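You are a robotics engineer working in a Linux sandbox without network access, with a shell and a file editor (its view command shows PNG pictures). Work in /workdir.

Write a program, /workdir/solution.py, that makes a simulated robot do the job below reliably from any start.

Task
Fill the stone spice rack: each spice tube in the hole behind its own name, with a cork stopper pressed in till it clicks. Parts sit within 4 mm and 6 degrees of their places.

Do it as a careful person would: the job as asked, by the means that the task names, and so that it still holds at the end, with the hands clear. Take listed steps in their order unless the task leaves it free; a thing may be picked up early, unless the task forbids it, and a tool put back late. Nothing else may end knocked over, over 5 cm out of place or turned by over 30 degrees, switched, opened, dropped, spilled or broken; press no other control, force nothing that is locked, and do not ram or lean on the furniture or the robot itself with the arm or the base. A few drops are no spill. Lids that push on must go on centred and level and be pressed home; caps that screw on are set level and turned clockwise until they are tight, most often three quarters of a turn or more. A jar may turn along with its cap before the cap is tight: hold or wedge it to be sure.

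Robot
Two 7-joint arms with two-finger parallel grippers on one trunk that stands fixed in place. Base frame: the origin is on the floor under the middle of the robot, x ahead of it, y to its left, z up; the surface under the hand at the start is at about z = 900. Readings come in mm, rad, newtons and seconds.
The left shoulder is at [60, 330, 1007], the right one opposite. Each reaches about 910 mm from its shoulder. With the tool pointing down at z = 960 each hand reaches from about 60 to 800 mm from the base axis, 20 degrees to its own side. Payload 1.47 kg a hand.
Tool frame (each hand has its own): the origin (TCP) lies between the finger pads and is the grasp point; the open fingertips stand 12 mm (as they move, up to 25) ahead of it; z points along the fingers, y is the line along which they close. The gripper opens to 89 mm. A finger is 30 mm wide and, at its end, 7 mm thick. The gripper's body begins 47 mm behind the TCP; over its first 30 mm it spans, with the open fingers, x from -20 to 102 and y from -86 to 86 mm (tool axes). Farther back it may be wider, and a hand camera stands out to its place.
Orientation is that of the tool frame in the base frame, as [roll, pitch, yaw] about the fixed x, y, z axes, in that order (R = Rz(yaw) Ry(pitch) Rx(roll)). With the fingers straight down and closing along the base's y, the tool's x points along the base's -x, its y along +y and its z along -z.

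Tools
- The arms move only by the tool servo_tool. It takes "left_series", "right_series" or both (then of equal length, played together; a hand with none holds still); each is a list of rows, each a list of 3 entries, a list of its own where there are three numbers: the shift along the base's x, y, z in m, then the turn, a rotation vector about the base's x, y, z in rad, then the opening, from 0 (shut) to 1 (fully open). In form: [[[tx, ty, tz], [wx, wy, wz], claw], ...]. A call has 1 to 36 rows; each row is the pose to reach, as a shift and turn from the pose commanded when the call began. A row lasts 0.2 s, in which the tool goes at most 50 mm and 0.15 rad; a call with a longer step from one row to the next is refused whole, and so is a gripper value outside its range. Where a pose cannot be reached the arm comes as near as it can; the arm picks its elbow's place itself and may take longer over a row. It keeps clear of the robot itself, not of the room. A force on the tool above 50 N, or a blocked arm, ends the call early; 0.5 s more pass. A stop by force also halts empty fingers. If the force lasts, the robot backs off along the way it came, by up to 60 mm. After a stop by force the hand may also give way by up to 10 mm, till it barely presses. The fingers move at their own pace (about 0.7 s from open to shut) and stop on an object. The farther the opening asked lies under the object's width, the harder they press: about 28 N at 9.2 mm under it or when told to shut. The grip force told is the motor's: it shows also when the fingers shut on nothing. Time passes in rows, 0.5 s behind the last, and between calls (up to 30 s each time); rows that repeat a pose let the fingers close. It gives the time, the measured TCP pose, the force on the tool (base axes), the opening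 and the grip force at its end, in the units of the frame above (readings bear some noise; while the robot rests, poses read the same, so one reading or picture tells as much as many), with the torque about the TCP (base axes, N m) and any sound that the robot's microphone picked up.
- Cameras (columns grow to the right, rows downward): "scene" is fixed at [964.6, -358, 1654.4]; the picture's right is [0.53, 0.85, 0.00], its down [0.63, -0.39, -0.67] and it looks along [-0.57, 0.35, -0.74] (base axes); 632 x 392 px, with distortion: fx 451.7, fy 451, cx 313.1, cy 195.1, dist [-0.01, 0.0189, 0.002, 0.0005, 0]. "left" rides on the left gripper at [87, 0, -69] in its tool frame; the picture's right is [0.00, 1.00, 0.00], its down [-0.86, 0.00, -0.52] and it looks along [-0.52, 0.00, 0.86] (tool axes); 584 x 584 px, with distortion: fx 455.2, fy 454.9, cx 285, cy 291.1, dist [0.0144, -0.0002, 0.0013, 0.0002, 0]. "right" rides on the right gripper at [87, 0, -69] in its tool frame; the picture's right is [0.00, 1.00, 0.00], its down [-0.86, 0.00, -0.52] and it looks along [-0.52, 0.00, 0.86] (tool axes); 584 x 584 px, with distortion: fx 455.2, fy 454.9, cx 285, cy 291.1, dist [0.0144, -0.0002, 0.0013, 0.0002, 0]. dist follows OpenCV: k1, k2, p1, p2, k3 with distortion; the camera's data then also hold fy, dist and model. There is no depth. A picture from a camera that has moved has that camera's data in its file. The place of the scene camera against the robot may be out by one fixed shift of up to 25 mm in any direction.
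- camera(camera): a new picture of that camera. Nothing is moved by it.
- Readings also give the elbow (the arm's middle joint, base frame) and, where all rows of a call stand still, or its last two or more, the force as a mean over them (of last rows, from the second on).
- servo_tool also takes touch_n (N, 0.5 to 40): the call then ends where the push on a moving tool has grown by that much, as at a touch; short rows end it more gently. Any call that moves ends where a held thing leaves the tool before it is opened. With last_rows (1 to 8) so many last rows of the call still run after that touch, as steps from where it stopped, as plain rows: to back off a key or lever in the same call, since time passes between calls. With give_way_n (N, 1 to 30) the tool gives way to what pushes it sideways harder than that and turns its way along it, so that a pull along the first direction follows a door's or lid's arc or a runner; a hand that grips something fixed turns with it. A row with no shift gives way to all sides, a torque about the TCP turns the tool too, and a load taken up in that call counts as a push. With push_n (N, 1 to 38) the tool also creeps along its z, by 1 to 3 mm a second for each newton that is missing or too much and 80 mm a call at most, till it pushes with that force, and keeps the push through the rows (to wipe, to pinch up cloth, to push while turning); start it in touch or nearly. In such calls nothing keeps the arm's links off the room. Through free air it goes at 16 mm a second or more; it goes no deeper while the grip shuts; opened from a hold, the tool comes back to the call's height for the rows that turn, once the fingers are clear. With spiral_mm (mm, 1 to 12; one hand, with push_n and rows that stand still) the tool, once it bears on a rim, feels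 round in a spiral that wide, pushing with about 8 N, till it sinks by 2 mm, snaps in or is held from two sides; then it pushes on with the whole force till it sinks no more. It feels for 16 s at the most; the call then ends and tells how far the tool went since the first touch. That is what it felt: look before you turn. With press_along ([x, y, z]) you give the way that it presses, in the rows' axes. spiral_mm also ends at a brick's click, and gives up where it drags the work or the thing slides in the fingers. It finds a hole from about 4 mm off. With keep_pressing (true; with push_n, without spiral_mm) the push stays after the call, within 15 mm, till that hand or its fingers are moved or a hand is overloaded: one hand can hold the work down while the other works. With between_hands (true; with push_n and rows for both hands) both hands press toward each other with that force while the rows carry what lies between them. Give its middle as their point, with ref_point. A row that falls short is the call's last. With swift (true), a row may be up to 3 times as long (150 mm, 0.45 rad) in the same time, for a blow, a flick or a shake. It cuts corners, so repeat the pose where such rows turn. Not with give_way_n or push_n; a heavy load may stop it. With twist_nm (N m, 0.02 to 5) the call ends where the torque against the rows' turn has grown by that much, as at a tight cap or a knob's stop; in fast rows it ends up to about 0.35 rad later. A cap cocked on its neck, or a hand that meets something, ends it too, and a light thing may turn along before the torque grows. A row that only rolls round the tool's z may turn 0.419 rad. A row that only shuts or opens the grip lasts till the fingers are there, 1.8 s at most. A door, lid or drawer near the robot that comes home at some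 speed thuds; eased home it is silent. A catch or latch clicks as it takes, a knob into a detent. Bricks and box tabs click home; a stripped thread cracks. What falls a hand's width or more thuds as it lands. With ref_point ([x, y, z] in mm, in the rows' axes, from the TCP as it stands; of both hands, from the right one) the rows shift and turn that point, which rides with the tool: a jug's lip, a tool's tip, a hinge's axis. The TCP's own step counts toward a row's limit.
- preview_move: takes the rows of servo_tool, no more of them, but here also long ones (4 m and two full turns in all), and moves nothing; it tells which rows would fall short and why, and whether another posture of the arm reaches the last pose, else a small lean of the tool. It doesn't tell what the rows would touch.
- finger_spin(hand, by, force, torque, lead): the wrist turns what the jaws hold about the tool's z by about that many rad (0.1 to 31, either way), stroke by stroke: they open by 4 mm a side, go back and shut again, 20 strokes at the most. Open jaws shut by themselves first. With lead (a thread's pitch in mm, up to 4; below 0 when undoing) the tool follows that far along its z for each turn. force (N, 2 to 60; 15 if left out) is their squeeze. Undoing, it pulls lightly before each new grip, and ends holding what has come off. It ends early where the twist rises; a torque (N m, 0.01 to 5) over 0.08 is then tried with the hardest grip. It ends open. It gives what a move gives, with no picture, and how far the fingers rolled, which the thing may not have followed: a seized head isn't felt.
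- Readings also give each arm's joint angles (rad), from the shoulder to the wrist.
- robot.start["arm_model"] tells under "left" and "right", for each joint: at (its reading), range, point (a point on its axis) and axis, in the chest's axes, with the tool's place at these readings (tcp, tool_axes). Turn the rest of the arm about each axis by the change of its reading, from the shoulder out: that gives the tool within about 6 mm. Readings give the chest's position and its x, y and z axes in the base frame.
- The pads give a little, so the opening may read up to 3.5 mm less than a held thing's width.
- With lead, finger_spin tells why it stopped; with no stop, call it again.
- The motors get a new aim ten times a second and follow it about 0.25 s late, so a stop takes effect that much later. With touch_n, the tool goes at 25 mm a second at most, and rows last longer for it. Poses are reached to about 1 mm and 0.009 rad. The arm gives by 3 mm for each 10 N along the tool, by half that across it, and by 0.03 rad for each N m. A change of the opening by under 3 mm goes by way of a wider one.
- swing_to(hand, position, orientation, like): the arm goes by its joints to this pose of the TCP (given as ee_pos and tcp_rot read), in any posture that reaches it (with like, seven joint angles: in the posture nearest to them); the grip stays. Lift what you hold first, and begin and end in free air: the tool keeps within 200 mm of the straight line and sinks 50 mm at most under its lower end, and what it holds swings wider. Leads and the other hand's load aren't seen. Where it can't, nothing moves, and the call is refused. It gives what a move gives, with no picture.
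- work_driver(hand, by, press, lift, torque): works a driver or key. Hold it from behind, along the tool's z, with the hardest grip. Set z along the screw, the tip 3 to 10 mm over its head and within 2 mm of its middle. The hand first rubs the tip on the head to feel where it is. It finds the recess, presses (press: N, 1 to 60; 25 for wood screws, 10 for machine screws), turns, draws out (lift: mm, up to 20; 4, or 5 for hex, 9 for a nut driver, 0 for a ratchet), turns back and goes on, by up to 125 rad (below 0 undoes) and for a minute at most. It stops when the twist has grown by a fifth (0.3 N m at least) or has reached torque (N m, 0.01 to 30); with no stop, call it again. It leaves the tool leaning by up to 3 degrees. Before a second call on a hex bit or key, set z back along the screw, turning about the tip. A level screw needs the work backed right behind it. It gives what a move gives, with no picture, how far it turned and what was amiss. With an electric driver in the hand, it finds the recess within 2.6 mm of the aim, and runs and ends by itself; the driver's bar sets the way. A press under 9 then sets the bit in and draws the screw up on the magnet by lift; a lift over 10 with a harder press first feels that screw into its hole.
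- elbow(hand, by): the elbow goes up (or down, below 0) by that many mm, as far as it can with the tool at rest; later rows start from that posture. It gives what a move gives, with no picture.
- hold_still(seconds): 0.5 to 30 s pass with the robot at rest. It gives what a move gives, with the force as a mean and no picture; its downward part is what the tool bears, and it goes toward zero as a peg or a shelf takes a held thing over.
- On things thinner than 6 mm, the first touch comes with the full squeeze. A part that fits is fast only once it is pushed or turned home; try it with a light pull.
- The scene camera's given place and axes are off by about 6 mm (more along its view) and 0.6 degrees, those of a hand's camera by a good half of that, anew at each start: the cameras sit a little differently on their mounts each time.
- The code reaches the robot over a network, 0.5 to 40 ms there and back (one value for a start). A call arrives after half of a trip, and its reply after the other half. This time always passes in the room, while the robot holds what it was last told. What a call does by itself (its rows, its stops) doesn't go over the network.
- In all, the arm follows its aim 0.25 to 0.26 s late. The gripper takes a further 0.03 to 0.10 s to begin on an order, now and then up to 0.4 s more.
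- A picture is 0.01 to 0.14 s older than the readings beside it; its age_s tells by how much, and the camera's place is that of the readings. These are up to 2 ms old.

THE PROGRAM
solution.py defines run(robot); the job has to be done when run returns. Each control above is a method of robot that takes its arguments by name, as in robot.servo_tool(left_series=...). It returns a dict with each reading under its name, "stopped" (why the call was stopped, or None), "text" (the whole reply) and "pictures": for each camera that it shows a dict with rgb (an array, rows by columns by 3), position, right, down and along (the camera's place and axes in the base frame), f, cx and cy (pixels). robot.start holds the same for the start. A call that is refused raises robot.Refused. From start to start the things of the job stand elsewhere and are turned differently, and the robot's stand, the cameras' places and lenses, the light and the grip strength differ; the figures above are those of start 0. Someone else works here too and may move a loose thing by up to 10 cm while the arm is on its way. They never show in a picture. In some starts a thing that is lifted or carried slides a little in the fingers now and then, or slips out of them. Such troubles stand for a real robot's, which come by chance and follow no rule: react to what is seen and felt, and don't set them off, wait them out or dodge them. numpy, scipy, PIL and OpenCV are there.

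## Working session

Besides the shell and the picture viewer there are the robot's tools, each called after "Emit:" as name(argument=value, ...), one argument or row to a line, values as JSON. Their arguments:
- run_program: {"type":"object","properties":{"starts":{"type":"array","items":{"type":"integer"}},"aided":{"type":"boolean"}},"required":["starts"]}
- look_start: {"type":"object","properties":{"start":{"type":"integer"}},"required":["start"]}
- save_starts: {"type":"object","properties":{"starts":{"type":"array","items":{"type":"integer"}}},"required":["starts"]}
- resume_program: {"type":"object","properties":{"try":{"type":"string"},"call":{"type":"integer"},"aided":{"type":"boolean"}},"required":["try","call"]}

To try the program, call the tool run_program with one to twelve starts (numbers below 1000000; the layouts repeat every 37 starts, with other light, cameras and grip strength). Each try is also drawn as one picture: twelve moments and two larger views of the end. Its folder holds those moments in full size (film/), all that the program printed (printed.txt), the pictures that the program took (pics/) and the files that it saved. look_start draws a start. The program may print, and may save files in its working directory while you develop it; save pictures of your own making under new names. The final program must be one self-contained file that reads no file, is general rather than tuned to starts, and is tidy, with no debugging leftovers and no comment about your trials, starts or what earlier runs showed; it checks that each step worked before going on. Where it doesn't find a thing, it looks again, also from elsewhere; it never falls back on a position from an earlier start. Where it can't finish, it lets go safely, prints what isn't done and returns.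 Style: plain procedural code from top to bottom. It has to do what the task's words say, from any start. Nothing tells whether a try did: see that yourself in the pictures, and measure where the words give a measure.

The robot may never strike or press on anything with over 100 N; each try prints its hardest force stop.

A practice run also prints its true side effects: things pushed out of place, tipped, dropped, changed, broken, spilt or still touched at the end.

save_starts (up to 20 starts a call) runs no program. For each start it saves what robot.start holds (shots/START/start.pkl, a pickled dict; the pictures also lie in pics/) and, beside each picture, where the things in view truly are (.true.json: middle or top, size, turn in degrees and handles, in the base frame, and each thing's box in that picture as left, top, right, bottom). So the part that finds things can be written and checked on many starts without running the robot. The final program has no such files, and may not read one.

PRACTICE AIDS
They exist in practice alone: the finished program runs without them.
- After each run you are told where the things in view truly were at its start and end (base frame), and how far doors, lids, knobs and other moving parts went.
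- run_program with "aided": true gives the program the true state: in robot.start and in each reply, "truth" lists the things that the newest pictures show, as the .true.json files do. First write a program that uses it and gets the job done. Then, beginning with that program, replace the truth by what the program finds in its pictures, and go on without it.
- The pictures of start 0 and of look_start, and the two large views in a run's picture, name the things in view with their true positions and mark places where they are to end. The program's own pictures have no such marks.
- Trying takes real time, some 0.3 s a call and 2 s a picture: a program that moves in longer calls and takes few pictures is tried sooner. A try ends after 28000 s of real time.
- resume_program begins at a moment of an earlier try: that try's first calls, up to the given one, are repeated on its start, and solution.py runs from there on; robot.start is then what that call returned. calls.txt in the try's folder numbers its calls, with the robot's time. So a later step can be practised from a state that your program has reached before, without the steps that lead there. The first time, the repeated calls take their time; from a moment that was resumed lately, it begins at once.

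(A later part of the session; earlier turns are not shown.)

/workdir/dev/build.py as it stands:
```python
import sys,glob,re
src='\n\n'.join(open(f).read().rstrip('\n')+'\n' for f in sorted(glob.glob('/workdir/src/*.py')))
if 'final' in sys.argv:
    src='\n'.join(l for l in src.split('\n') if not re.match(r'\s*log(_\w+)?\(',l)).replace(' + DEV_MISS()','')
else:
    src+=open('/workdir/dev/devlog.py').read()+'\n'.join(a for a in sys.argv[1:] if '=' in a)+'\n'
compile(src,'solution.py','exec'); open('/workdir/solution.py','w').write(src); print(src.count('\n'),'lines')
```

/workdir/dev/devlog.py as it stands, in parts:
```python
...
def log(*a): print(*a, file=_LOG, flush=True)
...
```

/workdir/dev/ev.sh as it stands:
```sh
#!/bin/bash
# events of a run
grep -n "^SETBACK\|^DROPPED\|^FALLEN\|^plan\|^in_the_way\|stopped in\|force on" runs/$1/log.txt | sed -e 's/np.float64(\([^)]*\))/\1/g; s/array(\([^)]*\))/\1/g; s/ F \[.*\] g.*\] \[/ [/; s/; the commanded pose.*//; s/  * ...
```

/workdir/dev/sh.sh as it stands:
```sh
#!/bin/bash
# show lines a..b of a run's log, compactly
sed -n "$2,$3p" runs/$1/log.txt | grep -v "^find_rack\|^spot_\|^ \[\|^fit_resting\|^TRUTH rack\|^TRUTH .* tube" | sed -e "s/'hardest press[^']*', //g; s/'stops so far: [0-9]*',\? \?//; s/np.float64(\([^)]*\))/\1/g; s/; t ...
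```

```bash
cd /workdir; python dev/build.py; dev/ev.sh 015_start109 150 | tail -42
```

```text
1828 lines
921: #564 t759.7 servo r {'touch_n': 3} [ 717.9 -44.3 1035.9] [70.4 36.8] ['heard: snap', "stopped in row 11 (right hand): the force on the tool chang
934:plan [1.25, 0.65, 0.03, 'cork', 'right', None]
976: #597 t798.5 servo r {'touch_n': 3} [ 720.4 -87.8 1038.8] [70. 37.5] ['heard: snap', "stopped in row 11 (right hand): the force on the tool change
989:plan [1.37, 0.65, -0.03, 'cork', 'right', None]
1014:DROPPED cork [ 504.2 -319.1 1006.3]
1015:SETBACK a part slipped out of the fingers
1087:FALLEN cork [ 592.04 -341.49 913.5 ] [ 0. 0. -1.] ('cork stopper', [592.0, -342.0, 913.0], -36.0, 180)
1088:plan [1.41, 'right', -0.03, 0.94, -1.4]
1097:SETBACK a part slipped out of the fingers
1098: #663 t900.9 servo r [ 580. -339.4 1091.6] [-1.7 54. ] ['stopped in row 1 (right hand): the held thing left the tool
1141:FALLEN cork [ 635.28 -363.95 913.5 ] [0. 0. 1.] ('cork stopper', [635.0, -365.0, 913.0], 157.0, 0)
1143:plan [1.3, 0.65, -0.03, 'cork', 'right', None]
1181: #706 t959.3 servo r {'touch_n': 3} [ 722.9 -133.3 1037.2] [66.1 37.6] ['heard: snap', "stopped in row 11 (right hand): the force on the tool cha
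1195:plan [3.65, 0.44, 1.01, 'cork', 'right', None]
1300: #773 t1037.2 servo r {'touch_n': 3} [575. -23.9 936.9] [30.2 25.2] ["stopped in row 8 (right hand): the force on the tool changed by as much as 
1305:SETBACK a part would not go in
1344:FALLEN cork [579.81 -20.2 913.5 ] [0. 0. 1.] ('cork stopper', [580.0, -21.0, 913.0], -118.0, 0)
1346:plan [6.3, 0.86, 1.01, 'cork', 'right', None]
1456: #855 t1148.5 servo r {'touch_n': 3} [574.7 -29.2 928.8] [58. 49.2] ["stopped in row 9 (right hand): the force on the tool changed by as much as 
1461:SETBACK a part would not go in
1501:FALLEN cork [580.19 -19.73 913.5 ] [0. 0. 1.] ('cork stopper', [580.0, -21.0, 913.0], -114.0, 0)
1503:plan [11.94, 0.54, 0.03, 'cork', 'right', None]
1605: #930 t1243.9 servo r {'touch_n': 4} [542.2 -15.7 955.4] [34.1 30.9] ["stopped in row 7 (right hand): the force on the tool changed by as much as
1606: #931 t1244.9 servo r {'touch_n': 4} [542.4 -15.6 955.4] [34.1 30.8] ["stopped in row 2 (right hand): the force on the tool changed by as much as
1607: #932 t1245.9 servo r {'touch_n': 4} [542.6 -15.7 955.5] [33.8 31. ] ["stopped in row 2 (right hand): the force on the tool changed by as much as
1608:SETBACK the right hand was held up on its way
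1647: #962 t1281.7 servo r {'touch_n': 4} [541.3 -11.1 955.5] [ 5.7 31.2] ["stopped in row 7 (right hand): the force on the tool changed by as much as
1648: #963 t1282.7 servo r {'touch_n': 4} [541.6 -11.1 955.5] [ 5.7 31.2] ["stopped in row 2 (right hand): the force on the tool changed by as much as
1649: #964 t1283.7 servo r {'touch_n': 4} [542. -11.2 955.3] [ 6.1 31. ] ["stopped in row 2 (right hand): the force on the tool changed by as much as 
1650:SETBACK the right hand was held up on its way
1693: #998 t1322.0 servo r {'touch_n': 4} [546.6 -17.9 955.7] [62. 30.6] ["stopped in row 7 (right hand): the force on the tool changed by as much as 
1694: #999 t1323.0 servo r {'touch_n': 4} [546.9 -18. 955.6] [61.9 30.7] ["stopped in row 2 (right hand): the force on the tool changed by as much as 
1695: #1000 t1323.9 servo r {'touch_n': 4} [547. -18.1 955.5] [62. 30.9] ["stopped in row 2 (right hand): the force on the tool changed by as much as 
1696:SETBACK the right hand was held up on its way
1738: #1033 t1368.6 servo r {'touch_n': 4} [542.5 -6.8 953.8] [-22.1 30.7] ["stopped in row 7 (right hand): the force on the tool changed by as much a
1739: #1034 t1369.7 servo r {'touch_n': 4} [542.8 -7. 953.6] [-22.1 30.7] ["stopped in row 2 (right hand): the force on the tool changed by as much as
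1740: #1035 t1370.7 servo r {'touch_n': 4} [542.2 -7.1 953.5] [-22.1 30.9] ["stopped in row 3 (right hand): the force on the tool changed by as much a
1741:SETBACK the right hand was held up on its way
1752: #1043 t1385.9 servo r {'touch_n': 4} [550.6 -19.1 950.9] [89.9 30. ] ["stopped in row 8 (right hand): the force on the tool changed by as much a
1753: #1044 t1387.2 servo r {'touch_n': 4} [550.6 -18.6 946.8] [89.9 30. ] ["stopped in row 3 (right hand): the force on the tool changed by as much a
1754: #1045 t1388.2 servo r {'touch_n': 3} [550.9 -18.8 946. ] [89.9 30. ] ["stopped in row 2 (right hand): the force on the tool changed by as much a
1766: #1053 t1403.2 servo r {'touch_n': 3} [511.4 -84.3 932.1] [30. 30.6] ["stopped in row 8 (right hand): the force on the tool changed by as much as
```

```bash
cd /workdir; dev/sh.sh 015_start109 1195 1306 200 | cut -c1-200 | head -90
```

```text
plan [3.65, 0.44, 1.01, 'cork', 'right', None]
 #715 r [686.6 -219.4 1090.8] [62.1 28. ] F [-0.6, 0.0, 0.2] g 39.0 el [210 -343 1261] q [-0.2 0.4 0.3 1.4 0.3 1.2 -1.1] 
 #716 r [734.5 -280.1 1090.6] [57.7 24.9] F [0.6, -0.7, 0.5] g 39.0 el [263 -356 1222] q [-0.2 0.6 0.3 1. 0.2 1.3 -1. ] 
 #717 r T4 [734.7 -278.2 1084.1] [58.3 24.9] F [0.5, -0.9, 0.4] g 39.0 el [261 -355 1222] q [-0.2 0.6 0.3 1. 0.2 1.3 -1. ] 
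 PIC 118 right
refit None [0. -0. -0.] 0.83
TRUTH cork [738.18 -273.06 900. ] [0.18 0.94] 
 #719 r T4 [735. -279.8 1020.4] [58.3 24.9] F [0.3, 0.3, -0.6] g 39.0 el [253 -361 1229] q [-0.2 0.6 0.3 1.3 0.3 1.1 -1.1] 
 #720 r T4 [736.1 -277.8 988.2] [57.7 24.9] F [-0.2, 0.0, -0.5] g 39.0 el [258 -360 1231] q [-0.2 0.6 0.3 1.3 0.3 1. -1.1] 
 PIC 119 right
refit None [0.06 -0.12 -0. ] 0.89
TRUTH cork [738.24 -273.18 900. ] [0.24 0.82] 
 #722 r T4 [733.6 -277.6 936.8] [58.2 25.2] F [-0.7, -0.4, -0.1] g 39.0 el [262 -363 1224] q [-0.2 0.6 0.3 1.4 0.3 0.9 -1.2] 
 #723 r [733.6 -277.7 936.9] [58.2 25.2] F [-0.1, -0.5, 0.7] g 29.7 el [262 -363 1224] q [-0.2 0.6 0.3 1.4 0.3 0.9 -1.2] 
 PIC 120 right
note_hold [-0.1 -1.94 -0.05] [-10.13 -0.49 36.02]
 #725 r [733.6 -277.7 1002.2] [58.2 25.1] F [0.3, -0.8, 0.2] g 29.7 el [254 -362 1230] q [-0.2 0.5 0.3 1.3 0.3 1.1 -1.1] 
 #726 r [733.6 -278.1 1069.3] [58.2 25.2] F [0.3, 0.3, 0.0] g 29.7 el [255 -361 1229] q [-0.2 0.6 0.3 1.1 0.2 1.3 -1.1] 
 #727 r [732.3 -277.7 1089.4] [58.2 25.2] F [0.5, 0.8, -0.5] g 29.7 el [256 -356 1227] q [-0.2 0.6 0.3 1. 0.2 1.3 -1. ] 
putting 2.1 [25.21 70. ]
 #728 r [719.5 -245.7 1089.2] [62. 25.2] F [-0.5, 0.4, 0.2] g 29.7 el [248 -349 1234] q [-0.2 0.5 0.3 1.1 0.2 1.3 -1.1] 
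 #729 r [693.7 -186. 1090.3] [70.1 25.3] F [-0.2, 0.7, -0.5] g 29.7 el [241 -338 1243] q [-0.1 0.5 0.3 1.2 0.2 1.3 -1.1] 
 #730 r [693.7 -186. 1090.3] [70. 25.3] F [-0.3, 0.0, -0.8] g 29.7 el [238 -338 1246] q [-0.1 0.5 0.3 1.2 0.2 1.3 -1.1] 
 PIC 121 right
see_held [0. 0. 0.] 0.3 0.98 0.97 
TRUTH held [-0.81 -0.86 0.09] 0 
check_rack [-0.32 -0.16 -0. ] 1.0 157
 #732 r [729.4 -172.5 1090.3] [70.1 25. ] F [-0.4, 0.0, 0.6] g 29.7 el [289 -324 1199] q [-0.1 0.7 0.3 0.8 0.2 1.4 -1.1] 
 #733 r T4 [729. -170.7 1073.3] [70. 25.4] F [0.7, 0.0, -0.2] g 29.7 el [276 -329 1210] q [-0.1 0.7 0.3 1. 0.2 1.3 -1.1] 
 PIC 122 right
see_held [0. -0.12 0. ] 0.0 1.3 1.3 
TRUTH held [-0.2 -1.15 0.08] 0 
check_rack [0.09 -0.24 0. ] 1.0 109
 #735 r T4 [727.8 -171.1 1060.2] [69.9 25. ] F [-0.3, -0.4, 0.0] g 29.7 el [275 -328 1211] q [-0.1 0.6 0.3 1. 0.2 1.3 -1.1] 
 #736 r T3 [727.7 -169.7 1036.5] [69.9 25.1] F [0.0, 0.3, 0.3] g 29.7 el [272 -335 1214] q [-0.1 0.6 0.3 1.1 0.2 1.2 -1.1] 
lower 999.6
 #737 r T7 [727.6 -169.8 1035. ] [70. 25.] F [0.1, -1.1, -0.2] g 29.7 el [272 -335 1214] q [-0.1 0.6 0.3 1.1 0.2 1.2 -1.1] 
lower 998.1
 #738 r T12 [727.4 -169.5 1029.4] [70. 25.] F [0.2, -0.3, -0.3] g 29.7 el [272 -332 1217] q [-0.1 0.6 0.3 1.1 0.2 1.2 -1.1] 
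lower 992.5
 #739 r T20 [727.3 -169.5 1028.5] [70. 25.] F [0.0, 0.2, 0.6] g 29.7 el [272 -332 1217] q [-0.1 0.6 0.3 1.1 0.2 1.2 -1.1] 
lower 991.6
 #740 r [726.3 -169.8 1089.2] [70.1 25. ] F [-0.5, 0.4, -0.6] g 29.7 el [284 -330 1205] q [-0.1 0.7 0.3 0.9 0.2 1.4 -1.1] 
putting 4.7 [25.21 62. ]
 #741 r [688. -184.8 1090.2] [61.8 25.3] F [-0.8, 0.0, -0.5] g 29.7 el [217 -336 1260] q [-0.1 0.4 0.3 1.3 0.2 1.2 -1. ] 
 #742 r [688.1 -184.6 1090.3] [61.8 25.4] F [0.0, 0.2, -0.1] g 29.7 el [217 -336 1260] q [-0.1 0.4 0.3 1.3 0.2 1.2 -1. ] 
 PIC 123 right
see_held [0. 0. 0.] 0.0 1.0 1.0 
TRUTH held [-0.04 -0.92 0.08] 0 
check_rack [0.15 0.42 -0. ] 1.0 169
 #744 r [727.7 -168. 1090.5] [62. 25.] F [0.1, -0.4, -0.8] g 29.7 el [266 -325 1223] q [-0.1 0.6 0.3 1. 0.2 1.3 -0.9] 
 #745 r T4 [727.6 -170.6 1073.7] [62. 25.] F [0.8, 1.1, 0.1] g 29.7 el [262 -327 1223] q [-0.1 0.6 0.3 1.1 0.2 1.2 -0.9] 
 PIC 124 right
see_held [0. 0. 0.] 0.0 1.26 1.26 
TRUTH held [-0.49 -0.76 -0.27] 0 
check_rack [-0.36 -0.31 0. ] 0.93 93
 #747 r T4 [727.5 -171.9 1060.5] [61.9 25.7] F [-0.1, -0.2, -0.6] g 29.7 el [258 -329 1229] q [-0.1 0.6 0.3 1.1 0.2 1.2 -1. ] 
 #748 r T3 [728.7 -171.7 1034.6] [61.9 25.7] F [-0.7, 0.1, 0.1] g 29.7 el [259 -334 1228] q [-0.1 0.6 0.3 1.2 0.2 1.1 -1. ] 
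lower 997.8
 #749 r T7 [728.7 -171.6 1034.9] [61.9 25.7] F [-0.3, -0.2, -0.4] g 29.7 el [259 -334 1228] q [-0.1 0.6 0.3 1.2 0.2 1.1 -1. ] 
lower 998.1
 #750 r T12 [729. -171.8 1030.5] [61.9 25.7] F [-0.4, -0.4, -0.3] g 29.7 el [259 -334 1228] q [-0.1 0.6 0.3 1.2 0.2 1.1 -1. ] 
lower 993.7
 #751 r T20 [728.1 -171. 1026.9] [61.9 25.7] F [0.7, -0.3, -0.3] g 29.7 el [259 -334 1228] q [-0.1 0.6 0.3 1.2 0.2 1.1 -1. ] 
lower 990.1
 #752 r [727.6 -171.2 1089.4] [61.9 25.7] F [0.3, -0.7, 0.8] g 29.7 el [265 -328 1222] q [-0.1 0.6 0.3 1. 0.2 1.3 -0.9] 
putting 7.3 [25.21 70. ]
 #753 r [693.4 -186.7 1091.6] [70.2 24.9] F [0.4, 0.2, 1.0] g 29.7 el [240 -339 1244] q [-0.1 0.5 0.4 1.2 0.2 1.3 -1.1] 
 #754 r [693.5 -186.4 1091.1] [70.3 24.9] F [0.2, 0.1, 0.7] g 29.7 el [241 -338 1243] q [-0.1 0.5 0.4 1.2 0.2 1.3 -1.1] 
 PIC 125 right
see_held [0. 0. 0.] 0.3 0.95 0.95 
TRUTH held [-0.57 -0.27 0.34] 0 
check_rack [0.13 0.05 0. ] 1.0 158
 #756 r [728.1 -170.7 1090.2] [69.9 25.4] F [-0.4, -1.4, 1.0] g 29.7 el [283 -327 1206] q [-0.1 0.7 0.3 0.9 0.2 1.4 -1.1] 
 #757 r T4 [728. -171.7 1072.6] [69.9 25.4] F [-0.4, -0.4, -0.6] g 29.7 el [275 -331 1209] q [-0.1 0.7 0.3 1. 0.2 1.3 -1.1] 
 PIC 126 right
see_held [0. -0.12 0.38] 0.0 1.26 1.26 
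TRUTH held [-0.13 -0.17 -0.22] 0 
check_rack [-0.1 0.04 -0. ] 0.99 108
 #759 r T4 [728.3 -171.5 1060.8] [70. 25.1] F [-0.5, 0.4, -0.3] g 29.7 el [274 -331 1208] q [-0.1 0.6 0.3 1. 0.2 1.3 -1.1] 
 #760 r T3 [729.2 -171.3 1035.8] [70. 25.1] F [0.4, 0.8, -0.4] g 29.7 el [273 -334 1214] q [-0.1 0.6 0.3 1.1 0.2 1.2 -1.1] 
lower 998.9
 #761 r T7 [729.2 -171.2 1036. ] [70. 25.1] F [-0.4, -0.1, -0.1] g 29.7 el [273 -334 1214] q [-0.1 0.6 0.3 1.1 0.2 1.2 -1.1] 
lower 999.1
 #762 r T12 [729.2 -171.3 1029.2] [70. 25.1] F [-0.3, 0.9, 0.8] g 29.7 el [275 -333 1217] q [-0.1 0.6 0.3 1.1 0.2 1.2 -1.1] 
lower 992.3
 #763 r T20 [729.4 -171.1 1027.9] [70. 25.1] F [0.1, -0.1, -0.4] g 29.7 el [275 -333 1217] q [-0.1 0.6 0.3 1.1 0.2 1.2 -1.1] 
lower 991.0
 #764 r [729.4 -171.7 1090.3] [70. 25.1] F [0.1, -0.5, -1.1] g 29.7 el [283 -326 1202] q [-0.1 0.7 0.3 0.9 0.2 1.4 -1.1] 
putting 0.0 [25.21 30. ]
```

```bash
cd /workdir; dev/ev.sh 015_start109 170 | grep -v "heard: snap" | grep -v "^[0-9]*: #.*touch_n" | head -40; grep -n "is_seated" runs/015_start109/log.txt | head -30; ls runs/015_start109 | grep -v "^j"
```

```text
153:plan [0.42, 0.54, 1.43, 'ginger', 'right', None]
201:plan [11.23, 0.23, -1.22, 'allspice', 'left', [580., -20., 900.]]
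230:DROPPED allspice [ 547.9 -40.1 1177.6]
231:SETBACK a part slipped out of the fingers
352:plan [6.18, 0.86, 0.03, 'orange peel', 'left', None]
400:plan [3.74, 0.65, 0.17, 'cardamom', 'left', None]
449:plan [2.66, 0.65, -1.22, 'star anise', 'left', None]
491:plan [1.29, 0.54, -0.31, 'cloves', 'left', None]
524: #321 t403.5 servo l {'push_n': 8} [ 715.8 7.1 1000.9] [-69.6 30.9] ['the left tool went since the first touch: [-1.1, -0.3, -27.5]', 'stopped in row 1 (left hand): i
534:plan [0.92, 0.54, -0.31, 'cinnamon', 'left', None]
577:plan [0.25, 0.54, -0.8, 'cork', 'left', None]
625:plan [2.42, 0.65, 0.17, 'cork', 'right', None]
685:plan [1.27, 0.65, -0.24, 'cork', 'right', None]
711:DROPPED cork [ 530.4 -479.1 1023.1]
712:SETBACK a part slipped out of the fingers
759:FALLEN cork [ 716.62 -414.6 913.5 ] [ 0. 0. -1.] ('cork stopper', [716.0, -416.0, 913.0], -167.0, 180)
760:plan [5.03, 'right', -0.87, 0.94, -1.4]
811:FALLEN cork [575.32 -39.39 913.72] [-0.53 0.79 0.3 ] ('cork stopper', [575.0, -40.0, 914.0], -155.0, 73)
812:plan [1.5, 'left', -0.98, 0.84, -1.27]
871:FALLEN cork [580.06 -19.72 913.5 ] [0. 0. 1.] ('cork stopper', [580.0, -20.0, 913.0], 110.0, 0)
873:plan [2.27, 0.65, 0.52, 'cork', 'right', None]
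934:plan [1.25, 0.65, 0.03, 'cork', 'right', None]
989:plan [1.37, 0.65, -0.03, 'cork', 'right', None]
1014:DROPPED cork [ 504.2 -319.1 1006.3]
1015:SETBACK a part slipped out of the fingers
1087:FALLEN cork [ 592.04 -341.49 913.5 ] [ 0. 0. -1.] ('cork stopper', [592.0, -342.0, 913.0], -36.0, 180)
1088:plan [1.41, 'right', -0.03, 0.94, -1.4]
1097:SETBACK a part slipped out of the fingers
1098: #663 t900.9 servo r [ 580. -339.4 1091.6] [-1.7 54. ] ['stopped in row 1 (right hand): the held thing left the tool
1141:FALLEN cork [ 635.28 -363.95 913.5 ] [0. 0. 1.] ('cork stopper', [635.0, -365.0, 913.0], 157.0, 0)
1143:plan [1.3, 0.65, -0.03, 'cork', 'right', None]
1195:plan [3.65, 0.44, 1.01, 'cork', 'right', None]
1305:SETBACK a part would not go in
1344:FALLEN cork [579.81 -20.2 913.5 ] [0. 0. 1.] ('cork stopper', [580.0, -21.0, 913.0], -118.0, 0)
1346:plan [6.3, 0.86, 1.01, 'cork', 'right', None]
1461:SETBACK a part would not go in
1501:FALLEN cork [580.19 -19.73 913.5 ] [0. 0. 1.] ('cork stopper', [580.0, -21.0, 913.0], -114.0, 0)
1503:plan [11.94, 0.54, 0.03, 'cork', 'right', None]
1608:SETBACK the right hand was held up on its way
1650:SETBACK the right hand was held up on its way
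199:is_seated [ 0.76  1.21 -0.  ] 0.78
344:is_seated [-0.99  0.9   0.  ] 0.36
350:is_seated [2.81 0.43 0.  ] 0.47
398:is_seated [-1.33  0.4   0.  ] 0.9
447:is_seated [-0.08  0.9   0.  ] 0.88
489:is_seated [-0.05 -0.7   0.  ] 0.85
532:is_seated [-0.7  -0.91  0.  ] 0.88
575:is_seated [0.56 1.16 0.  ] 0.89
623:is_seated [-1.08 -0.68 -0.  ] 0.96
683:is_seated [-0.4   0.44 -0.  ] 0.92
932:is_seated [ 0.06  0.81 -0.  ] 0.95
987:is_seated [-0.29  0.81 -0.  ] 0.93
1193:is_seated [ 0.72 -0.18 -0.  ] 0.98
calls.txt
film
film.png
log.txt
pics
printed.txt
solution.py
```

```bash
cd /workdir; grep -h "^is_seated" runs/01[2-5]_*/log.txt | tr -d '[]' | awk '{d=sqrt($2*$2+$3*$3); printf "%.2f %.1f\n",$5,d}' | sort -n | awk '{printf "%s/%s  ", $1,$2} NR==45{exit}'; echo; grep -h "^is_seated" runs/01[2-5]_*/log.txt | wc -l; grep -n "^is_seated" runs/01[2-5]_*/log.txt | tr -d '[]' | awk '$5<0.7 {print}' | head -50
```

```text
0.00/0.0  0.23/1.0  0.27/0.4  0.27/0.4  0.28/0.7  0.30/0.1  0.30/0.8  0.30/0.9  0.30/3.1  0.31/0.3  0.31/1.2  0.31/1.3  0.31/1.3  0.32/0.7  0.32/0.9  0.32/1.6  0.33/0.1  0.33/4.0  0.35/0.7  0.35/1.3  0.35/1.3  0.36/1.3  0.36/1.3  0.37/0.5  0.37/1.1  0.37/3.2  0.37/3.7  0.38/0.4  0.38/2.2  0.38/3.0  0.38/3.2  0.38/3.3  0.38/3.3  0.41/2.3  0.41/2.6  0.41/3.4  0.42/0.2  0.42/2.4  0.42/2.8  0.43/1.6  0.43/2.5  0.43/2.6  0.44/0.6  0.44/2.4  0.46/0.2  
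349
runs/014_start102/log.txt:255:is_seated -0.18 -0.31  0.   0.27
runs/014_start102/log.txt:260:is_seated 0. 0. 0. 0.0
runs/014_start102/log.txt:265:is_seated  0.42 -1.26  0.   0.31
runs/014_start103/log.txt:236:is_seated  0.62 -2.46 -0.   0.43
runs/014_start103/log.txt:241:is_seated -0.46  2.95 -0.   0.38
runs/014_start103/log.txt:246:is_seated  0.44 -2.58 -0.   0.43
runs/014_start103/log.txt:1008:is_seated  0.6  -2.69 -0.   0.42
runs/014_start103/log.txt:1013:is_seated -0.34  3.96  0.   0.33
runs/014_start103/log.txt:1018:is_seated  0.21 -2.44 -0.   0.42
runs/014_start103/log.txt:1239:is_seated  0.27 -2.33 -0.   0.41
runs/014_start103/log.txt:1244:is_seated -0.67  3.23 -0.   0.38
runs/014_start103/log.txt:1249:is_seated  0.36 -2.55 -0.   0.41
runs/014_start103/log.txt:1557:is_seated  0.69 -2.16 -0.   0.52
runs/014_start109/log.txt:246:is_seated 0.33 0.84 0.   0.32
runs/014_start109/log.txt:251:is_seated -0.05  0.03  0.   0.33
runs/014_start109/log.txt:256:is_seated 0.49 1.22 0.   0.31
runs/014_start109/log.txt:363:is_seated -0.59  0.48  0.   0.3
runs/014_start109/log.txt:368:is_seated -0.56  0.4   0.   0.35
runs/014_start109/log.txt:373:is_seated -0.52  0.45 -0.   0.32
runs/014_start109/log.txt:478:is_seated 0.17 1.16 0.   0.31
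runs/014_start109/log.txt:483:is_seated 1.12 0.7  0.   0.35
runs/014_start109/log.txt:488:is_seated -1.    0.87 -0.   0.35
runs/014_start109/log.txt:593:is_seated 0.84 0.17 0.   0.3
runs/014_start109/log.txt:598:is_seated  2.91  0.78 -0.   0.49
runs/014_start109/log.txt:603:is_seated 0.16 0.7  0.   0.28
runs/014_start109/log.txt:709:is_seated  1.09  1.21 -0.   0.32
runs/014_start109/log.txt:714:is_seated  2.83  0.77 -0.   0.47
runs/015_start100/log.txt:386:is_seated 1.04 1.23 0.   0.43
runs/015_start100/log.txt:392:is_seated  0.88  3.11 -0.   0.37
runs/015_start100/log.txt:397:is_seated 1.02 0.83 0.   0.36
runs/015_start100/log.txt:545:is_seated 0.42 0.08 0.   0.38
runs/015_start100/log.txt:551:is_seated  1.04  3.53 -0.   0.37
runs/015_start100/log.txt:556:is_seated 0.36 0.17 0.   0.27
runs/015_start103/log.txt:312:is_seated  0.78 -2.27 -0.   0.44
runs/015_start103/log.txt:318:is_seated 0.42 3.07 0.   0.3
runs/015_start103/log.txt:323:is_seated  1.07 -2.47 -0.   0.46
runs/015_start104/log.txt:590:is_seated -0.89 -0.58 -0.   0.68
runs/015_start109/log.txt:344:is_seated -0.99  0.9   0.   0.36
runs/015_start109/log.txt:350:is_seated 2.81 0.43 0.   0.47
runs/015_start111/log.txt:371:is_seated -0.84  0.78 -0.   0.37
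runs/015_start111/log.txt:377:is_seated -1.48  2.85 -0.   0.38
runs/015_start111/log.txt:382:is_seated  0.  -2.2  0.  0.38
runs/015_start111/log.txt:421:is_seated 0.09 0.04 0.   0.3
runs/015_start111/log.txt:427:is_seated -1.06  3.28 -0.   0.41
runs/015_start111/log.txt:433:is_seated 0.34 0.   0.   0.31
runs/015_start111/log.txt:951:is_seated  0.12  0.18 -0.   0.42
runs/015_start111/log.txt:957:is_seated -0.55  0.84  0.   0.23
runs/015_start111/log.txt:962:is_seated -0.18 -0.51  0.   0.37
runs/015_start111/log.txt:1249:is_seated  0.11 -0.6   0.   0.44
runs/015_start111/log.txt:1255:is_seated -1.46  3.    0.   0.38
```

```bash
cd /workdir; for s in 103 104 111; do echo "== $s"; dev/ev.sh 015_start$s 150 | grep -v "heard: snap" | grep -v "^[0-9]*: #.*touch_n" | grep -v "^[0-9]*:plan .*None" | head -40; done
```

```text
== 103
157:plan [5.74, 0.23, -1.36, 'cinnamon', 'left', [ 530., -130., 900.]]
210:DROPPED cinnamon [ 652.5 127.2 1191.4]
211:SETBACK a part slipped out of the fingers
462: #280 t350.6 servo l {'push_n': 8} [ 655.1 -53.2 1005.5] [-10.1 25.6] ['the left tool went since the first touch: [-0.4, 0.5, -27.3]', 'stopped in
717:SETBACK a part would not go in
755:FALLEN cork [ 528.93 -160.01 913.5 ] [0. 0. 1.] ('cork stopper', [528.0, -160.0, 913.0], -81.0, 0)
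782:DROPPED cork [ 616. -369.6 1089.7]
783:SETBACK a part slipped out of the fingers
824:FALLEN cork [ 763.16 -381.36 913.72] [0.95 0.03 0.3 ] ('cork stopper', [763.0, -381.0, 914.0], 141.0, 73)
825:plan [29.04, 'right', 0.03, 0.31, 0.0]
832:SETBACK the right hand was held up on its way
878:FALLEN cork [ 763.01 -381.08 913.72] [0.95 0.02 0.3 ] ('cork stopper', [763.0, -381.0, 914.0], 141.0, 73)
879:plan [32.03, 'right', 0.02, 0.31, 0.0]
886:SETBACK the right hand was held up on its way
933:FALLEN cork [ 762.95 -380.98 913.72] [0.96 0.01 0.3 ] ('cork stopper', [763.0, -381.0, 914.0], 141.0, 73)
934:plan [35.02, 'right', 0.01, 0.31, 0.0]
941:SETBACK the right hand was held up on its way
989:FALLEN cork [ 763.11 -381.22 913.72] [0.95 0.03 0.3 ] ('cork stopper', [763.0, -381.0, 914.0], 141.0, 73)
990:plan [37.99, 'right', 0.03, 0.31, 0.0]
997:SETBACK the right hand was held up on its way
== 104
226:DROPPED cloves [ 558.6 67.4 1182.9]
227:SETBACK a part slipped out of the fingers
536: #331 t409.0 servo l {'push_n': 8} [ 504.6 -168.9 1003.3] [-18.1 24.5] ['the left tool went since the first touch: [0.9, -1.4, -27.0]', 'stopped i
582: #359 t448.4 servo l {'push_n': 8} [ 463.1 -168.1 1000.5] [-10. 25.2] ['the left tool went since the first touch: [0.1, 0.1, -28.0]', 'stopped in 
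682:DROPPED cork [ 525.8 -288.1 1019.3]
683:SETBACK a part slipped out of the fingers
734:FALLEN cork [ 531.79 -248.07 913.5 ] [ 0. 0. -1.] ('cork stopper', [532.0, -247.0, 913.0], 94.0, 180)
735:plan [2.28, 'right', -0.52, -0.42, 1.4]
785:FALLEN cork [497.06 -9.45 913.72] [0.83 0.46 0.3 ] ('cork stopper', [497.0, -9.0, 914.0], 109.0, 73)
786:plan [1.28, 'right', 0.51, -0.26, 1.27]
829:FALLEN cork [509.13 0.7 913.5 ] [0. 0. 1.] ('cork stopper', [508.0, 1.0, 913.0], 86.0, 0)
959:DROPPED cork [ 454. -327.5 1071.5]
960:SETBACK a part slipped out of the fingers
1010:FALLEN cork [ 476.44 -224.39 913.72] [0.63 0.72 0.3 ] ('cork stopper', [476.0, -224.0, 914.0], -146.0, 73)
1107: #663 t873.1 servo r {'push_n': 8} [ 544.3 -172.5 1037. ] [10.1 31.7] ['the right tool went since the first touch: [0.1, 0.2, -1.0]', 'heard: sna
1175:SETBACK a part is missing
1266:SETBACK a part is no longer where it was
1314:FALLEN cork [ 476.37 -224.51 913.72] [0.63 0.72 0.3 ] ('cork stopper', [476.0, -224.0, 914.0], -146.0, 73)
1315:SETBACK a part is missing
1421:FALLEN cork [ 476.6 -224.69 913.72] [0.62 0.73 0.3 ] ('cork stopper', [476.0, -224.0, 914.0], -146.0, 73)
1422:SETBACK a part is missing
1471:SETBACK a part is no longer where it was
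1518:FALLEN cork [ 476.43 -224.57 913.72] [0.62 0.72 0.3 ] ('cork stopper', [476.0, -224.0, 914.0], -146.0, 73)
1519:SETBACK a part is missing
== 111
254:DROPPED cloves [ 460.7 -139.2 1189.9]
255:SETBACK a part slipped out of the fingers
415:FALLEN cloves [ 429.95 -229.98 913.5 ] [-0.96 -0.29 0. ] ('cloves tube', [430.0, -230.0, 914.0], -74.0, 90)
865:SETBACK a part is no longer where it was
993:FALLEN cloves [ 430.06 -230.11 913.5 ] [-0.96 -0.28 0. ] ('cloves tube', [430.0, -230.0, 914.0], -74.0, 90)
1114:DROPPED cork [ 633.9 -256.9 1090. ]
1115:SETBACK a part slipped out of the fingers
1165:SETBACK a part is no longer where it was
1272:SETBACK a part is no longer where it was
1362:FALLEN cork [ 699.89 -236.37 913.72] [0.95 0.08 0.3 ] ('cork stopper', [700.0, -236.0, 914.0], 86.0, 73)
1363:plan [20.76, 'right', 0.09, 0.68, 0.0]
1416:FALLEN cork [ 417.98 -146.99 913.72] [0.32 0.9 0.3 ] ('cork stopper', [418.0, -146.0, 914.0], 149.0, 73)
1417:plan [20.29, 'right', 1.22, 0.31, 0.0]
1463:FALLEN cork [ 416.29 -143.97 913.72] [0.87 0.39 0.3 ] ('cork stopper', [417.0, -144.0, 914.0], 105.0, 73)
1464:plan [1.39, 'right', 0.42, -0.31, 1.27]
1514:FALLEN cork [ 420.76 -142.33 913.5 ] [0. 0. 1.] ('cork stopper', [421.0, -142.0, 913.0], 158.0, 0)
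1626:SETBACK a part would not go in
1662:FALLEN cork [ 510.46 -118.95 913.5 ] [0. 0. 1.] ('cork stopper', [510.0, -119.0, 913.0], -20.0, 0)
1776:SETBACK a part would not go in
1816:FALLEN cork [ 420.05 -139.83 913.5 ] [0. 0. 1.] ('cork stopper', [420.0, -139.0, 913.0], 157.0, 0)
1842:DROPPED cork [ 494.1 -119.2 1036.7]
1843:SETBACK a part slipped out of the fingers
1884:FALLEN cork [ 578.87 -123.94 913.5 ] [ 0. 0. -1.] ('cork stopper', [579.0, -124.0, 913.0], -177.0, 180)
1885:plan [1.47, 'right', 0.24, 0.94, -1.4]
1934:FALLEN cork [ 523.08 -129.45 913.72] [-0.75 0.6 0.3 ] ('cork stopper', [523.0, -129.0, 914.0], -5.0, 73)
1935:plan [20.23, 'left', -0.67, 0.21, -0.0]
1984:FALLEN cork [ 511.21 -126.68 913.72] [-0.32 0.9 0.3 ] ('cork stopper', [511.0, -126.0, 914.0], -35.0, 73)
1985:plan [20.26, 'left', -1.22, 0.21, -0.0]
2025:FALLEN cork [ 512.91 -124.83 913.72] [-0.33 0.9 0.3 ] ('cork stopper', [512.0, -124.0, 914.0], -36.0, 73)
2026:plan [20.34, 'left', -1.22, 0.16, -0.0]
2067:FALLEN cork [ 513.92 -126.15 913.72] [-0.5 0.81 0.3 ] ('cork stopper', [513.0, -126.0, 914.0], -24.0, 73)
2068:plan [20.3, 'left', -1.02, 0.16, -0.0]
2189:SETBACK a part would not go in
2235:FALLEN cork [ 418.79 -139.77 913.5 ] [0. 0. 1.] ('cork stopper', [419.0, -139.0, 913.0], 157.0, 0)
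2244:SETBACK a part is no longer where it was
2285:FALLEN cork [ 513.3 -126.95 913.72] [-0.5 0.82 0.3 ] ('cork stopper', [513.0, -126.0, 914.0], -24.0, 73)
2286:plan [20.3, 'left', -1.02, 0.16, -0.0]
2335:FALLEN cork [ 525.55 -125.66 913.72] [-0.42 0.86 0.3 ] ('cork stopper', [525.0, -124.0, 914.0], -1.0, 73)
2336:plan [20.31, 'left', -1.11, 0.16, -0.0]
2375:FALLEN cork [ 524.9 -123.4 913.72] [-0.77 0.57 0.3 ] ('cork stopper', [525.0, -123.0, 914.0], -3.0, 73)
```

```bash
cd /workdir; grep -h "^is_seated" runs/01[0-5]_*/log.txt | tr -d '[]' | awk '$5>0.44{d=sqrt($2*$2+$3*$3); printf "%.2f %.1f\n",$5,d}' | sort -n | awk '{printf "%s/%s  ", $1,$2} NR==45{exit}'; echo; grep -h "^is_seated" runs/01[0-5]_*/log.txt | tr -d '[]' | awk '$5>0.6{d=sqrt($2*$2+$3*$3); printf "%.1f %.2f\n",d,$5}' | sort -rn | head -8 | tr '\n' ' '; echo; dev/sh.sh 015_start103 825 833 230; dev/sh.sh 015_start104 1315 1320; dev/sh.sh 015_start104 1422 1472 | tail -12
```

```text
0.46/0.2  0.46/2.7  0.47/2.8  0.47/2.9  0.49/3.0  0.52/2.3  0.68/1.1  0.70/1.5  0.74/0.4  0.75/0.5  0.75/0.5  0.76/0.6  0.77/0.6  0.78/0.7  0.78/0.9  0.78/1.2  0.78/1.4  0.79/0.2  0.79/0.4  0.79/0.7  0.79/1.0  0.79/1.1  0.79/1.1  0.79/1.2  0.79/1.2  0.80/0.5  0.80/0.6  0.80/0.7  0.80/1.0  0.80/1.2  0.80/1.4  0.81/0.5  0.81/0.8  0.81/0.9  0.81/1.0  0.81/1.1  0.81/1.7  0.82/0.2  0.83/0.4  0.83/0.5  0.83/0.5  0.83/0.6  0.83/0.7  0.83/0.9  0.83/1.0  
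1.9 0.89 1.8 0.96 1.8 0.93 1.8 0.92 1.8 0.89 1.7 0.96 1.7 0.95 1.7 0.94 
plan [29.04, 'right', 0.03, 0.31, 0.0]
 #482 r [730.2 -379.7 1113. ] [-1.5 13.7] F [0.6, 0.1, 0.1] g 49.9 el [270 -372 1214] q [-0.3 0.6 0.5 0.9 -0.3 1.5 0.1] 
 #483 r [764.8 -382. 1087.6] [1.7 18. ] F [-0.3, 0.0, 0.0] g 49.9 el [278 -380 1204] q [-0.3 0.7 0.5 0.9 -0.3 1.3 0. ] 
 #484 r T4 [766.1 -380.6 1027.3] [1.7 17.9] F [0.1, -0.2, 0.5] g 49.9 el [270 -382 1211] q [-0.4 0.6 0.5 1.1 -0.3 1.1 0. ] 
 #485 r T4 [764.5 -380.4 1018.3] [1.7 18.2] F [-0.1, 1.4, 0.2] g 49.8 el [265 -387 1214] q [-0.4 0.6 0.5 1.2 -0.3 1.1 0. ] ["stopped in row 5 (right hand): TOUCH
 #486 r T4 [765.2 -380.3 1018.3] [1.5 18.2] F [-1.7, 1.3, 1.5] g 49.8 el [264 -386 1214] q [-0.4 0.6 0.5 1.2 -0.3 1.1 0. ] ["stopped in row 3 (right hand): TOUCH
 #487 r T4 [764.9 -380.5 1018.3] [1.5 18.2] F [0.5, 1.5, 1.6] g 49.8 el [264 -383 1218] q [-0.4 0.6 0.5 1.2 -0.3 1.1 0. ] ["stopped in row 2 (right hand): TOUCH
SETBACK the right hand was held up on its way
 #488 r [764.4 -380.8 1089.8] [1.5 18. ] F [-0.6, -0.7, 0.4] g 50.1 el [279 -375 1202] q [-0.3 0.7 0.4 0.9 -0.3 1.3 0. ] 
SETBACK a part is missing
 #794 r [546. -179.7 1203.8] [16.7 23.9] F [1.2, 0.3, -0.5] g 35.4 el [62 -327 1306] q [0.3 -0.2 0. 1.7 0. 1.2 0. ] 
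 #795 r [558.5 -170.2 1240. ] [17.9 31.1] F [-0.4, -0.9, -0.6] g 35.5 el [58 -331 1306] q [0.3 -0.2 0. 1.7 0. 1.1 -0. ] 
 #796 r [558.5 -170.3 1239.7] [17.9 31.1] F [-0.2, -0.6, -0.9] g 35.2 el [58 -331 1306] q [0.3 -0.2 0. 1.7 0. 1.1 -0. ] 
 PIC 130 right
 #886 r [710.1 -384.8 1209.3] [-3.7 36.5] F [0.1, 0.3, 0.9] g 39.7 el [165 -337 1285] q [-0. 0.2 -0.1 1.4 0. 0.9 -0. ] 
 #887 r [758.8 -440.4 1173.1] [-8.2 41.8] F [-0.2, 0.8, 1.2] g 39.2 el [196 -343 1272] q [-0.1 0.3 -0.1 1.4 0.1 0.7 -0.1] 
 #888 r [804.5 -499. 1140.5] [-11.8 47. ] F [0.4, -0.9, 0.7] g 39.2 el [238 -360 1241] q [-0.1 0.5 -0.1 1.3 0.1 0.6 -0.1] 
 #889 r [829.8 -527.2 1123.8] [-14. 49.9] F [-0.8, 0.4, 1.1] g 39.7 el [263 -371 1223] q [-0.2 0.6 -0.1 1.2 0.1 0.5 -0.1] 
 #890 r [852.3 -555.4 1107.5] [-16.1 52.5] F [-0.9, 0.5, 1.5] g 39.7 el [288 -384 1193] q [-0.2 0.7 -0.1 1.1 0.1 0.4 -0.1] 
 #891 r [879.4 -584.1 1085.4] [-18. 54.7] F [-0.4, 0.6, 0.2] g 39.1 el [312 -398 1148] q [-0.2 0.9 -0.1 0.8 0.1 0.4 -0. ] 
 #892 r [876.5 -583.3 1090.1] [-17.9 54.9] F [-0.4, 0.4, 0.4] g 39.1 el [312 -397 1155] q [-0.2 0.9 -0.1 0.9 0.1 0.4 -0. ] 
 #893 r T4 [880.4 -582.5 1080.7] [-17.9 54.9] F [0.1, -0.1, 0.3] g 39.1 el [313 -398 1151] q [-0.2 0.9 -0.1 0.9 0.1 0.4 -0. ] 
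 PIC 146 right
refit None [1. -0.77 0. ] 0.13
SETBACK a part is no longer where it was
 #895 r [877.5 -582. 1091.5] [-17.9 54.9] F [-0.3, -1.2, 0.0] g 39.1 el [310 -396 1154] q [-0.2 0.9 -0.1 0.9 0.1 0.4 -0. ] 
```

```bash
cd /workdir; python - <<'E'
import re
for run in ['015_start100','015_start104','015_start111','015_start109','015_start103','015_start4']:
    rows=[]
    for i,l in enumerate(open(f'runs/{run}/log.txt')):
        m=re.match(r'\s+#(\d+) t\S+ (\w+) (\w).*?\[\s*([-\d.]+)\s+([-\d.]+)\s+([-\d.]+)\s*\] \[\s*([-\d.]+)\s+([-\d.]+)\s*\] F \[(.*?)\]',l)
        if m and float(m[4])>800: rows.append((i+1,m[3],m[4],m[5],m[6],m[7],m[8],m[9]))
    print(run,len(rows))
    if run.endswith('100'):
        for r in rows: print('  ',*r)
E
cat runs/015_start100/printed.txt | head -20; python - <<'E'
import json,glob
fs=sorted(glob.glob('/workdir/shots/*/pics/000_scene.true.json')) or sorted(glob.glob('/workdir/shots/*/**/*scene*.true.json',recursive=True))
print(len(fs))
import collections
names=collections.defaultdict(list)
for f in fs:
    d=json.load(open(f))
    d=d if isinstance(d,list) else d.get('things',d)
    for t in d:
        if not t['name'].endswith(('tube','stopper')): names[t['name']].append((t.get('centre') or t.get('top'),t.get('size')))
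import numpy as np
for n,v in names.items():
    c=np.array([a for a,b in v],float); print(n,len(v),c.min(0),c.max(0),v[0][1])
E
```

```text
015_start100 0
015_start104 13
015_start111 0
015_start109 0
015_start103 0
015_start4 0
Setback: a part slipped out of the fingers
Setback: a part slipped out of the fingers
Setback: a part is no longer where it was
Setback: a part slipped out of the fingers
Setback: the fingers did not close on the part
Setback: a part is no longer where it was
The rack is filled and corked.
37
stone spice rack 37 [ 518. -158.  919.] [730. 116. 919.] [315.0, 75.0, 38.0]
tube carrier 30 [442.  82. 915.] [676. 402. 915.] [190.0, 100.0, 30.0]
last board on the long bench 1 [ 600. -845.  904.] [ 600. -845.  904.] [330.0, 200.0, 8.0]
```

View /workdir/runs/015_start100/film.png

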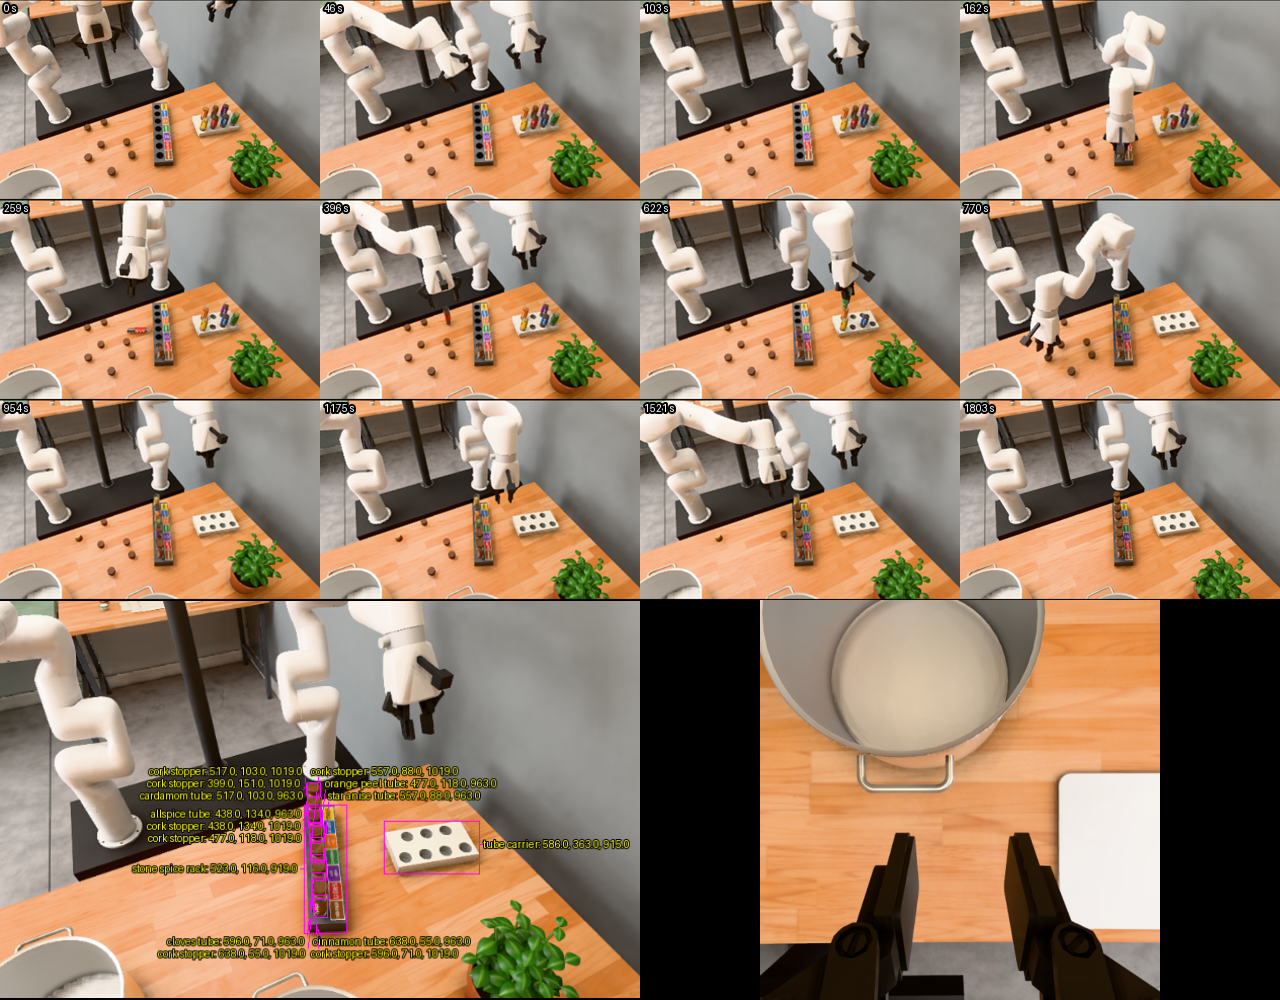

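```bash
cd /workdir; python - <<'E'
import re
import numpy as np
for run in ['015_start100']:
    for i,l in enumerate(open(f'runs/{run}/log.txt')):
        m=re.match(r'\s+#(\d+) t\S+ (\w+) (\w).*?\[\s*([-\d.]+)\s+([-\d.]+)\s+([-\d.]+)\s*\] \[\s*([-\d.]+)\s+([-\d.]+)\s*\] F \[(.*?)\]',l)
        if m:
            F=np.array(m[9].split(','),float)
            if (np.linalg.norm(F)>3.2 and float(m[6])>1065) or 'leant' in l or abs(float(m[5]))>440 or float(m[4])>760: print(i+1,m[3],m[4],m[5],m[6],m[7],m[8],F, l[l.find(' el '):][:100].strip())
E
```

```text
1 r 479.8 -450.6 1199.9 -0.2 31. [-0.5 -0.1 -0.2] el [ -35 -334 1290] q [-0.1 -0.5 -0.2  2.   0.1  1.1 -0.3]
77 r 478.7 -448.1 1200.3 0.2 31.3 [-0.1  0.  -0.7] el [ -45 -361 1284] q [ 0.1 -0.5 -0.3  2.  -0.1  1.1 -0.2]
208 r 479.2 -448.9 1199.2 0.1 31.2 [ 0.  -0.5  0.4] el [ -42 -356 1282] q [ 0.1 -0.5 -0.3  2.  -0.   1.1 -0.2]
436 r 481.8 -451. 1201.2 0. 30.5 [-0.6  0.3  0.1] el [ -30 -336 1290] q [-0.1 -0.5 -0.2  2.   0.   1.1 -0.3]
606 r 479.9 -450. 1200.5 -0. 31. [-0.3  0.5  1.4] el [ -32 -322 1292] q [-0.2 -0.5 -0.2  2.   0.1  1.1 -0.3]
671 r 444.4 -440.5 1237.2 -15.9 31.1 [-0.4  0.5 -0.6] el [ -61 -330 1278] q [-0.1 -0.6 -0.1  2.  -0.1  1.2  0.1]
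672 r 444.6 -440.1 1237.2 -15.9 31.1 [-0.1 -0.2  0.2] el [ -61 -330 1278] q [-0.1 -0.6 -0.1  2.  -0.1  1.2  0.1]
676 r 481.5 -448.5 1200. 0. 30.5 [-0.6  0.2 -0.2] el [ -38 -348 1292] q [ 0.1 -0.5 -0.3  2.  -0.   1.1 -0.2]
684 r 554.4 -446.5 1214.7 -3.3 31.1 [0.4 0.3 0.4] el [  30 -348 1301] q [ 0.1 -0.3 -0.3  1.8  0.   1.1 -0.2]
685 r 629.1 -445.9 1223. -6.4 30.7 [ 0.   0.9 -0.4] el [ 113 -342 1300] q [ 0.1  0.  -0.3  1.5  0.1  1.1 -0.1]
686 r 702.2 -442.2 1243.9 -10. 30.9 [0.3 0.  0.2] el [ 200 -342 1264] q [ 0.   0.3 -0.3  1.   0.1  1.2 -0.1]
687 r 702.1 -442.3 1244. -10. 30.9 [0.1 0.1 0.6] el [ 200 -342 1264] q [ 0.   0.3 -0.3  1.   0.1  1.2 -0.1]
690 r 630.9 -443.8 1228.4 -6.8 30.8 [0.3 0.6 1. ] el [ 113 -341 1300] q [ 0.1  0.  -0.3  1.5  0.1  1.1 -0.1]
691 r 554. -447.6 1214.9 -3.3 31.1 [ 0.2 -0.2 -0.4] el [  31 -348 1302] q [ 0.1 -0.3 -0.3  1.8  0.   1.1 -0.2]
692 r 476.3 -451. 1202.5 -0.1 31.4 [0.1 0.5 0.1] el [ -45 -349 1285] q [ 0.  -0.5 -0.3  2.  -0.   1.1 -0.2]
1119 r 443.5 -440.8 1241.2 -15.9 31.2 [-0.4 -0.1  0.1] el [ -57 -318 1282] q [-0.1 -0.6 -0.1  2.  -0.1  1.2  0.1]
1120 r 443.6 -440.8 1241. -15.9 31.2 [ 0.3 -0.2  0.5] el [ -57 -318 1282] q [-0.1 -0.6 -0.1  2.  -0.1  1.2  0.1]
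1191 r 703.9 -446.9 1241.7 -9.8 30.8 [ 0.2 -0.2 -0.7] el [ 202 -358 1270] q [-0.2  0.3  0.   1.  -0.   1.2 -0. ]
1192 r 703.9 -446.8 1241.6 -9.8 30.8 [-1.   0.3  0.5] el [ 206 -357 1268] q [-0.2  0.3  0.   1.  -0.   1.2 -0. ]
1217 r 479.2 -450.5 1201.2 -0.2 31.2 [-0.2  0.1  0.1] el [ -40 -325 1289] q [-0.1 -0.5 -0.2  2.   0.1  1.1 -0.3]
1239 l 773.4 342. 1126.6 0.8 31.5 [-3.   1.6  4.7] el [ 230  334 1250] q [-0.   0.4  0.   1.2  0.   0.9 -0. ]
1240 l 794.4 332.3 1089. -0.2 30.8 [-2.7  1.4  0.5] el [ 254  332 1234] q [-0.   0.5  0.   1.2 -0.   0.9 -0. ]
1241 l 794.6 331.2 1088.5 -0.3 30.8 [-2.7  1.6  2.4] el [ 254  332 1234] q [-0.   0.5  0.   1.2 -0.   0.9 -0. ]
1385 r 445.2 -440.4 1242.5 -16. 30.9 [-1.1 -0.6 -0.7] el [ -50 -297 1285] q [-0.3 -0.6  0.   2.   0.   1.2 -0. ]
1420 r 701.7 -441.5 1240.3 -10.1 31.1 [-0.2  0.7  0.4] el [ 193 -358 1272] q [-0.3  0.3  0.2  1.1 -0.1  1.2  0. ]
1421 r 702. -442.3 1240.1 -10.1 31.1 [-0.5  0.   0.6] el [ 196 -358 1272] q [-0.3  0.3  0.2  1.1 -0.1  1.2  0. ]
1445 r 479. -448.7 1199.9 -0.4 30.8 [ 0.9  0.5 -0.1] el [ -28 -303 1290] q [-0.3 -0.5 -0.   2.   0.2  1.1 -0.4]
1621 r 480. -449.8 1198. 0.3 31. [ 0.  -0.5 -0.6] el [ -25 -295 1291] q [-0.4 -0.5  0.   2.   0.2  1.1 -0.4]
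1897 r 478.8 -448.7 1202. 0.2 31. [-0.1 -0.3 -1. ] el [ -42 -363 1283] q [ 0.1 -0.5 -0.4  2.  -0.1  1.1 -0.2]
2114 r 484.1 -450.4 1197.6 -0.1 31.1 [ 1.   0.6 -0.3] el [ -31 -318 1292] q [-0.2 -0.5 -0.1  2.   0.1  1.1 -0.3]
2218 r 479.2 -450. 1200. -0.2 31. [-1.2 -0.4  0.3] el [ -33 -318 1289] q [-0.2 -0.5 -0.1  2.   0.1  1.1 -0.3]
```

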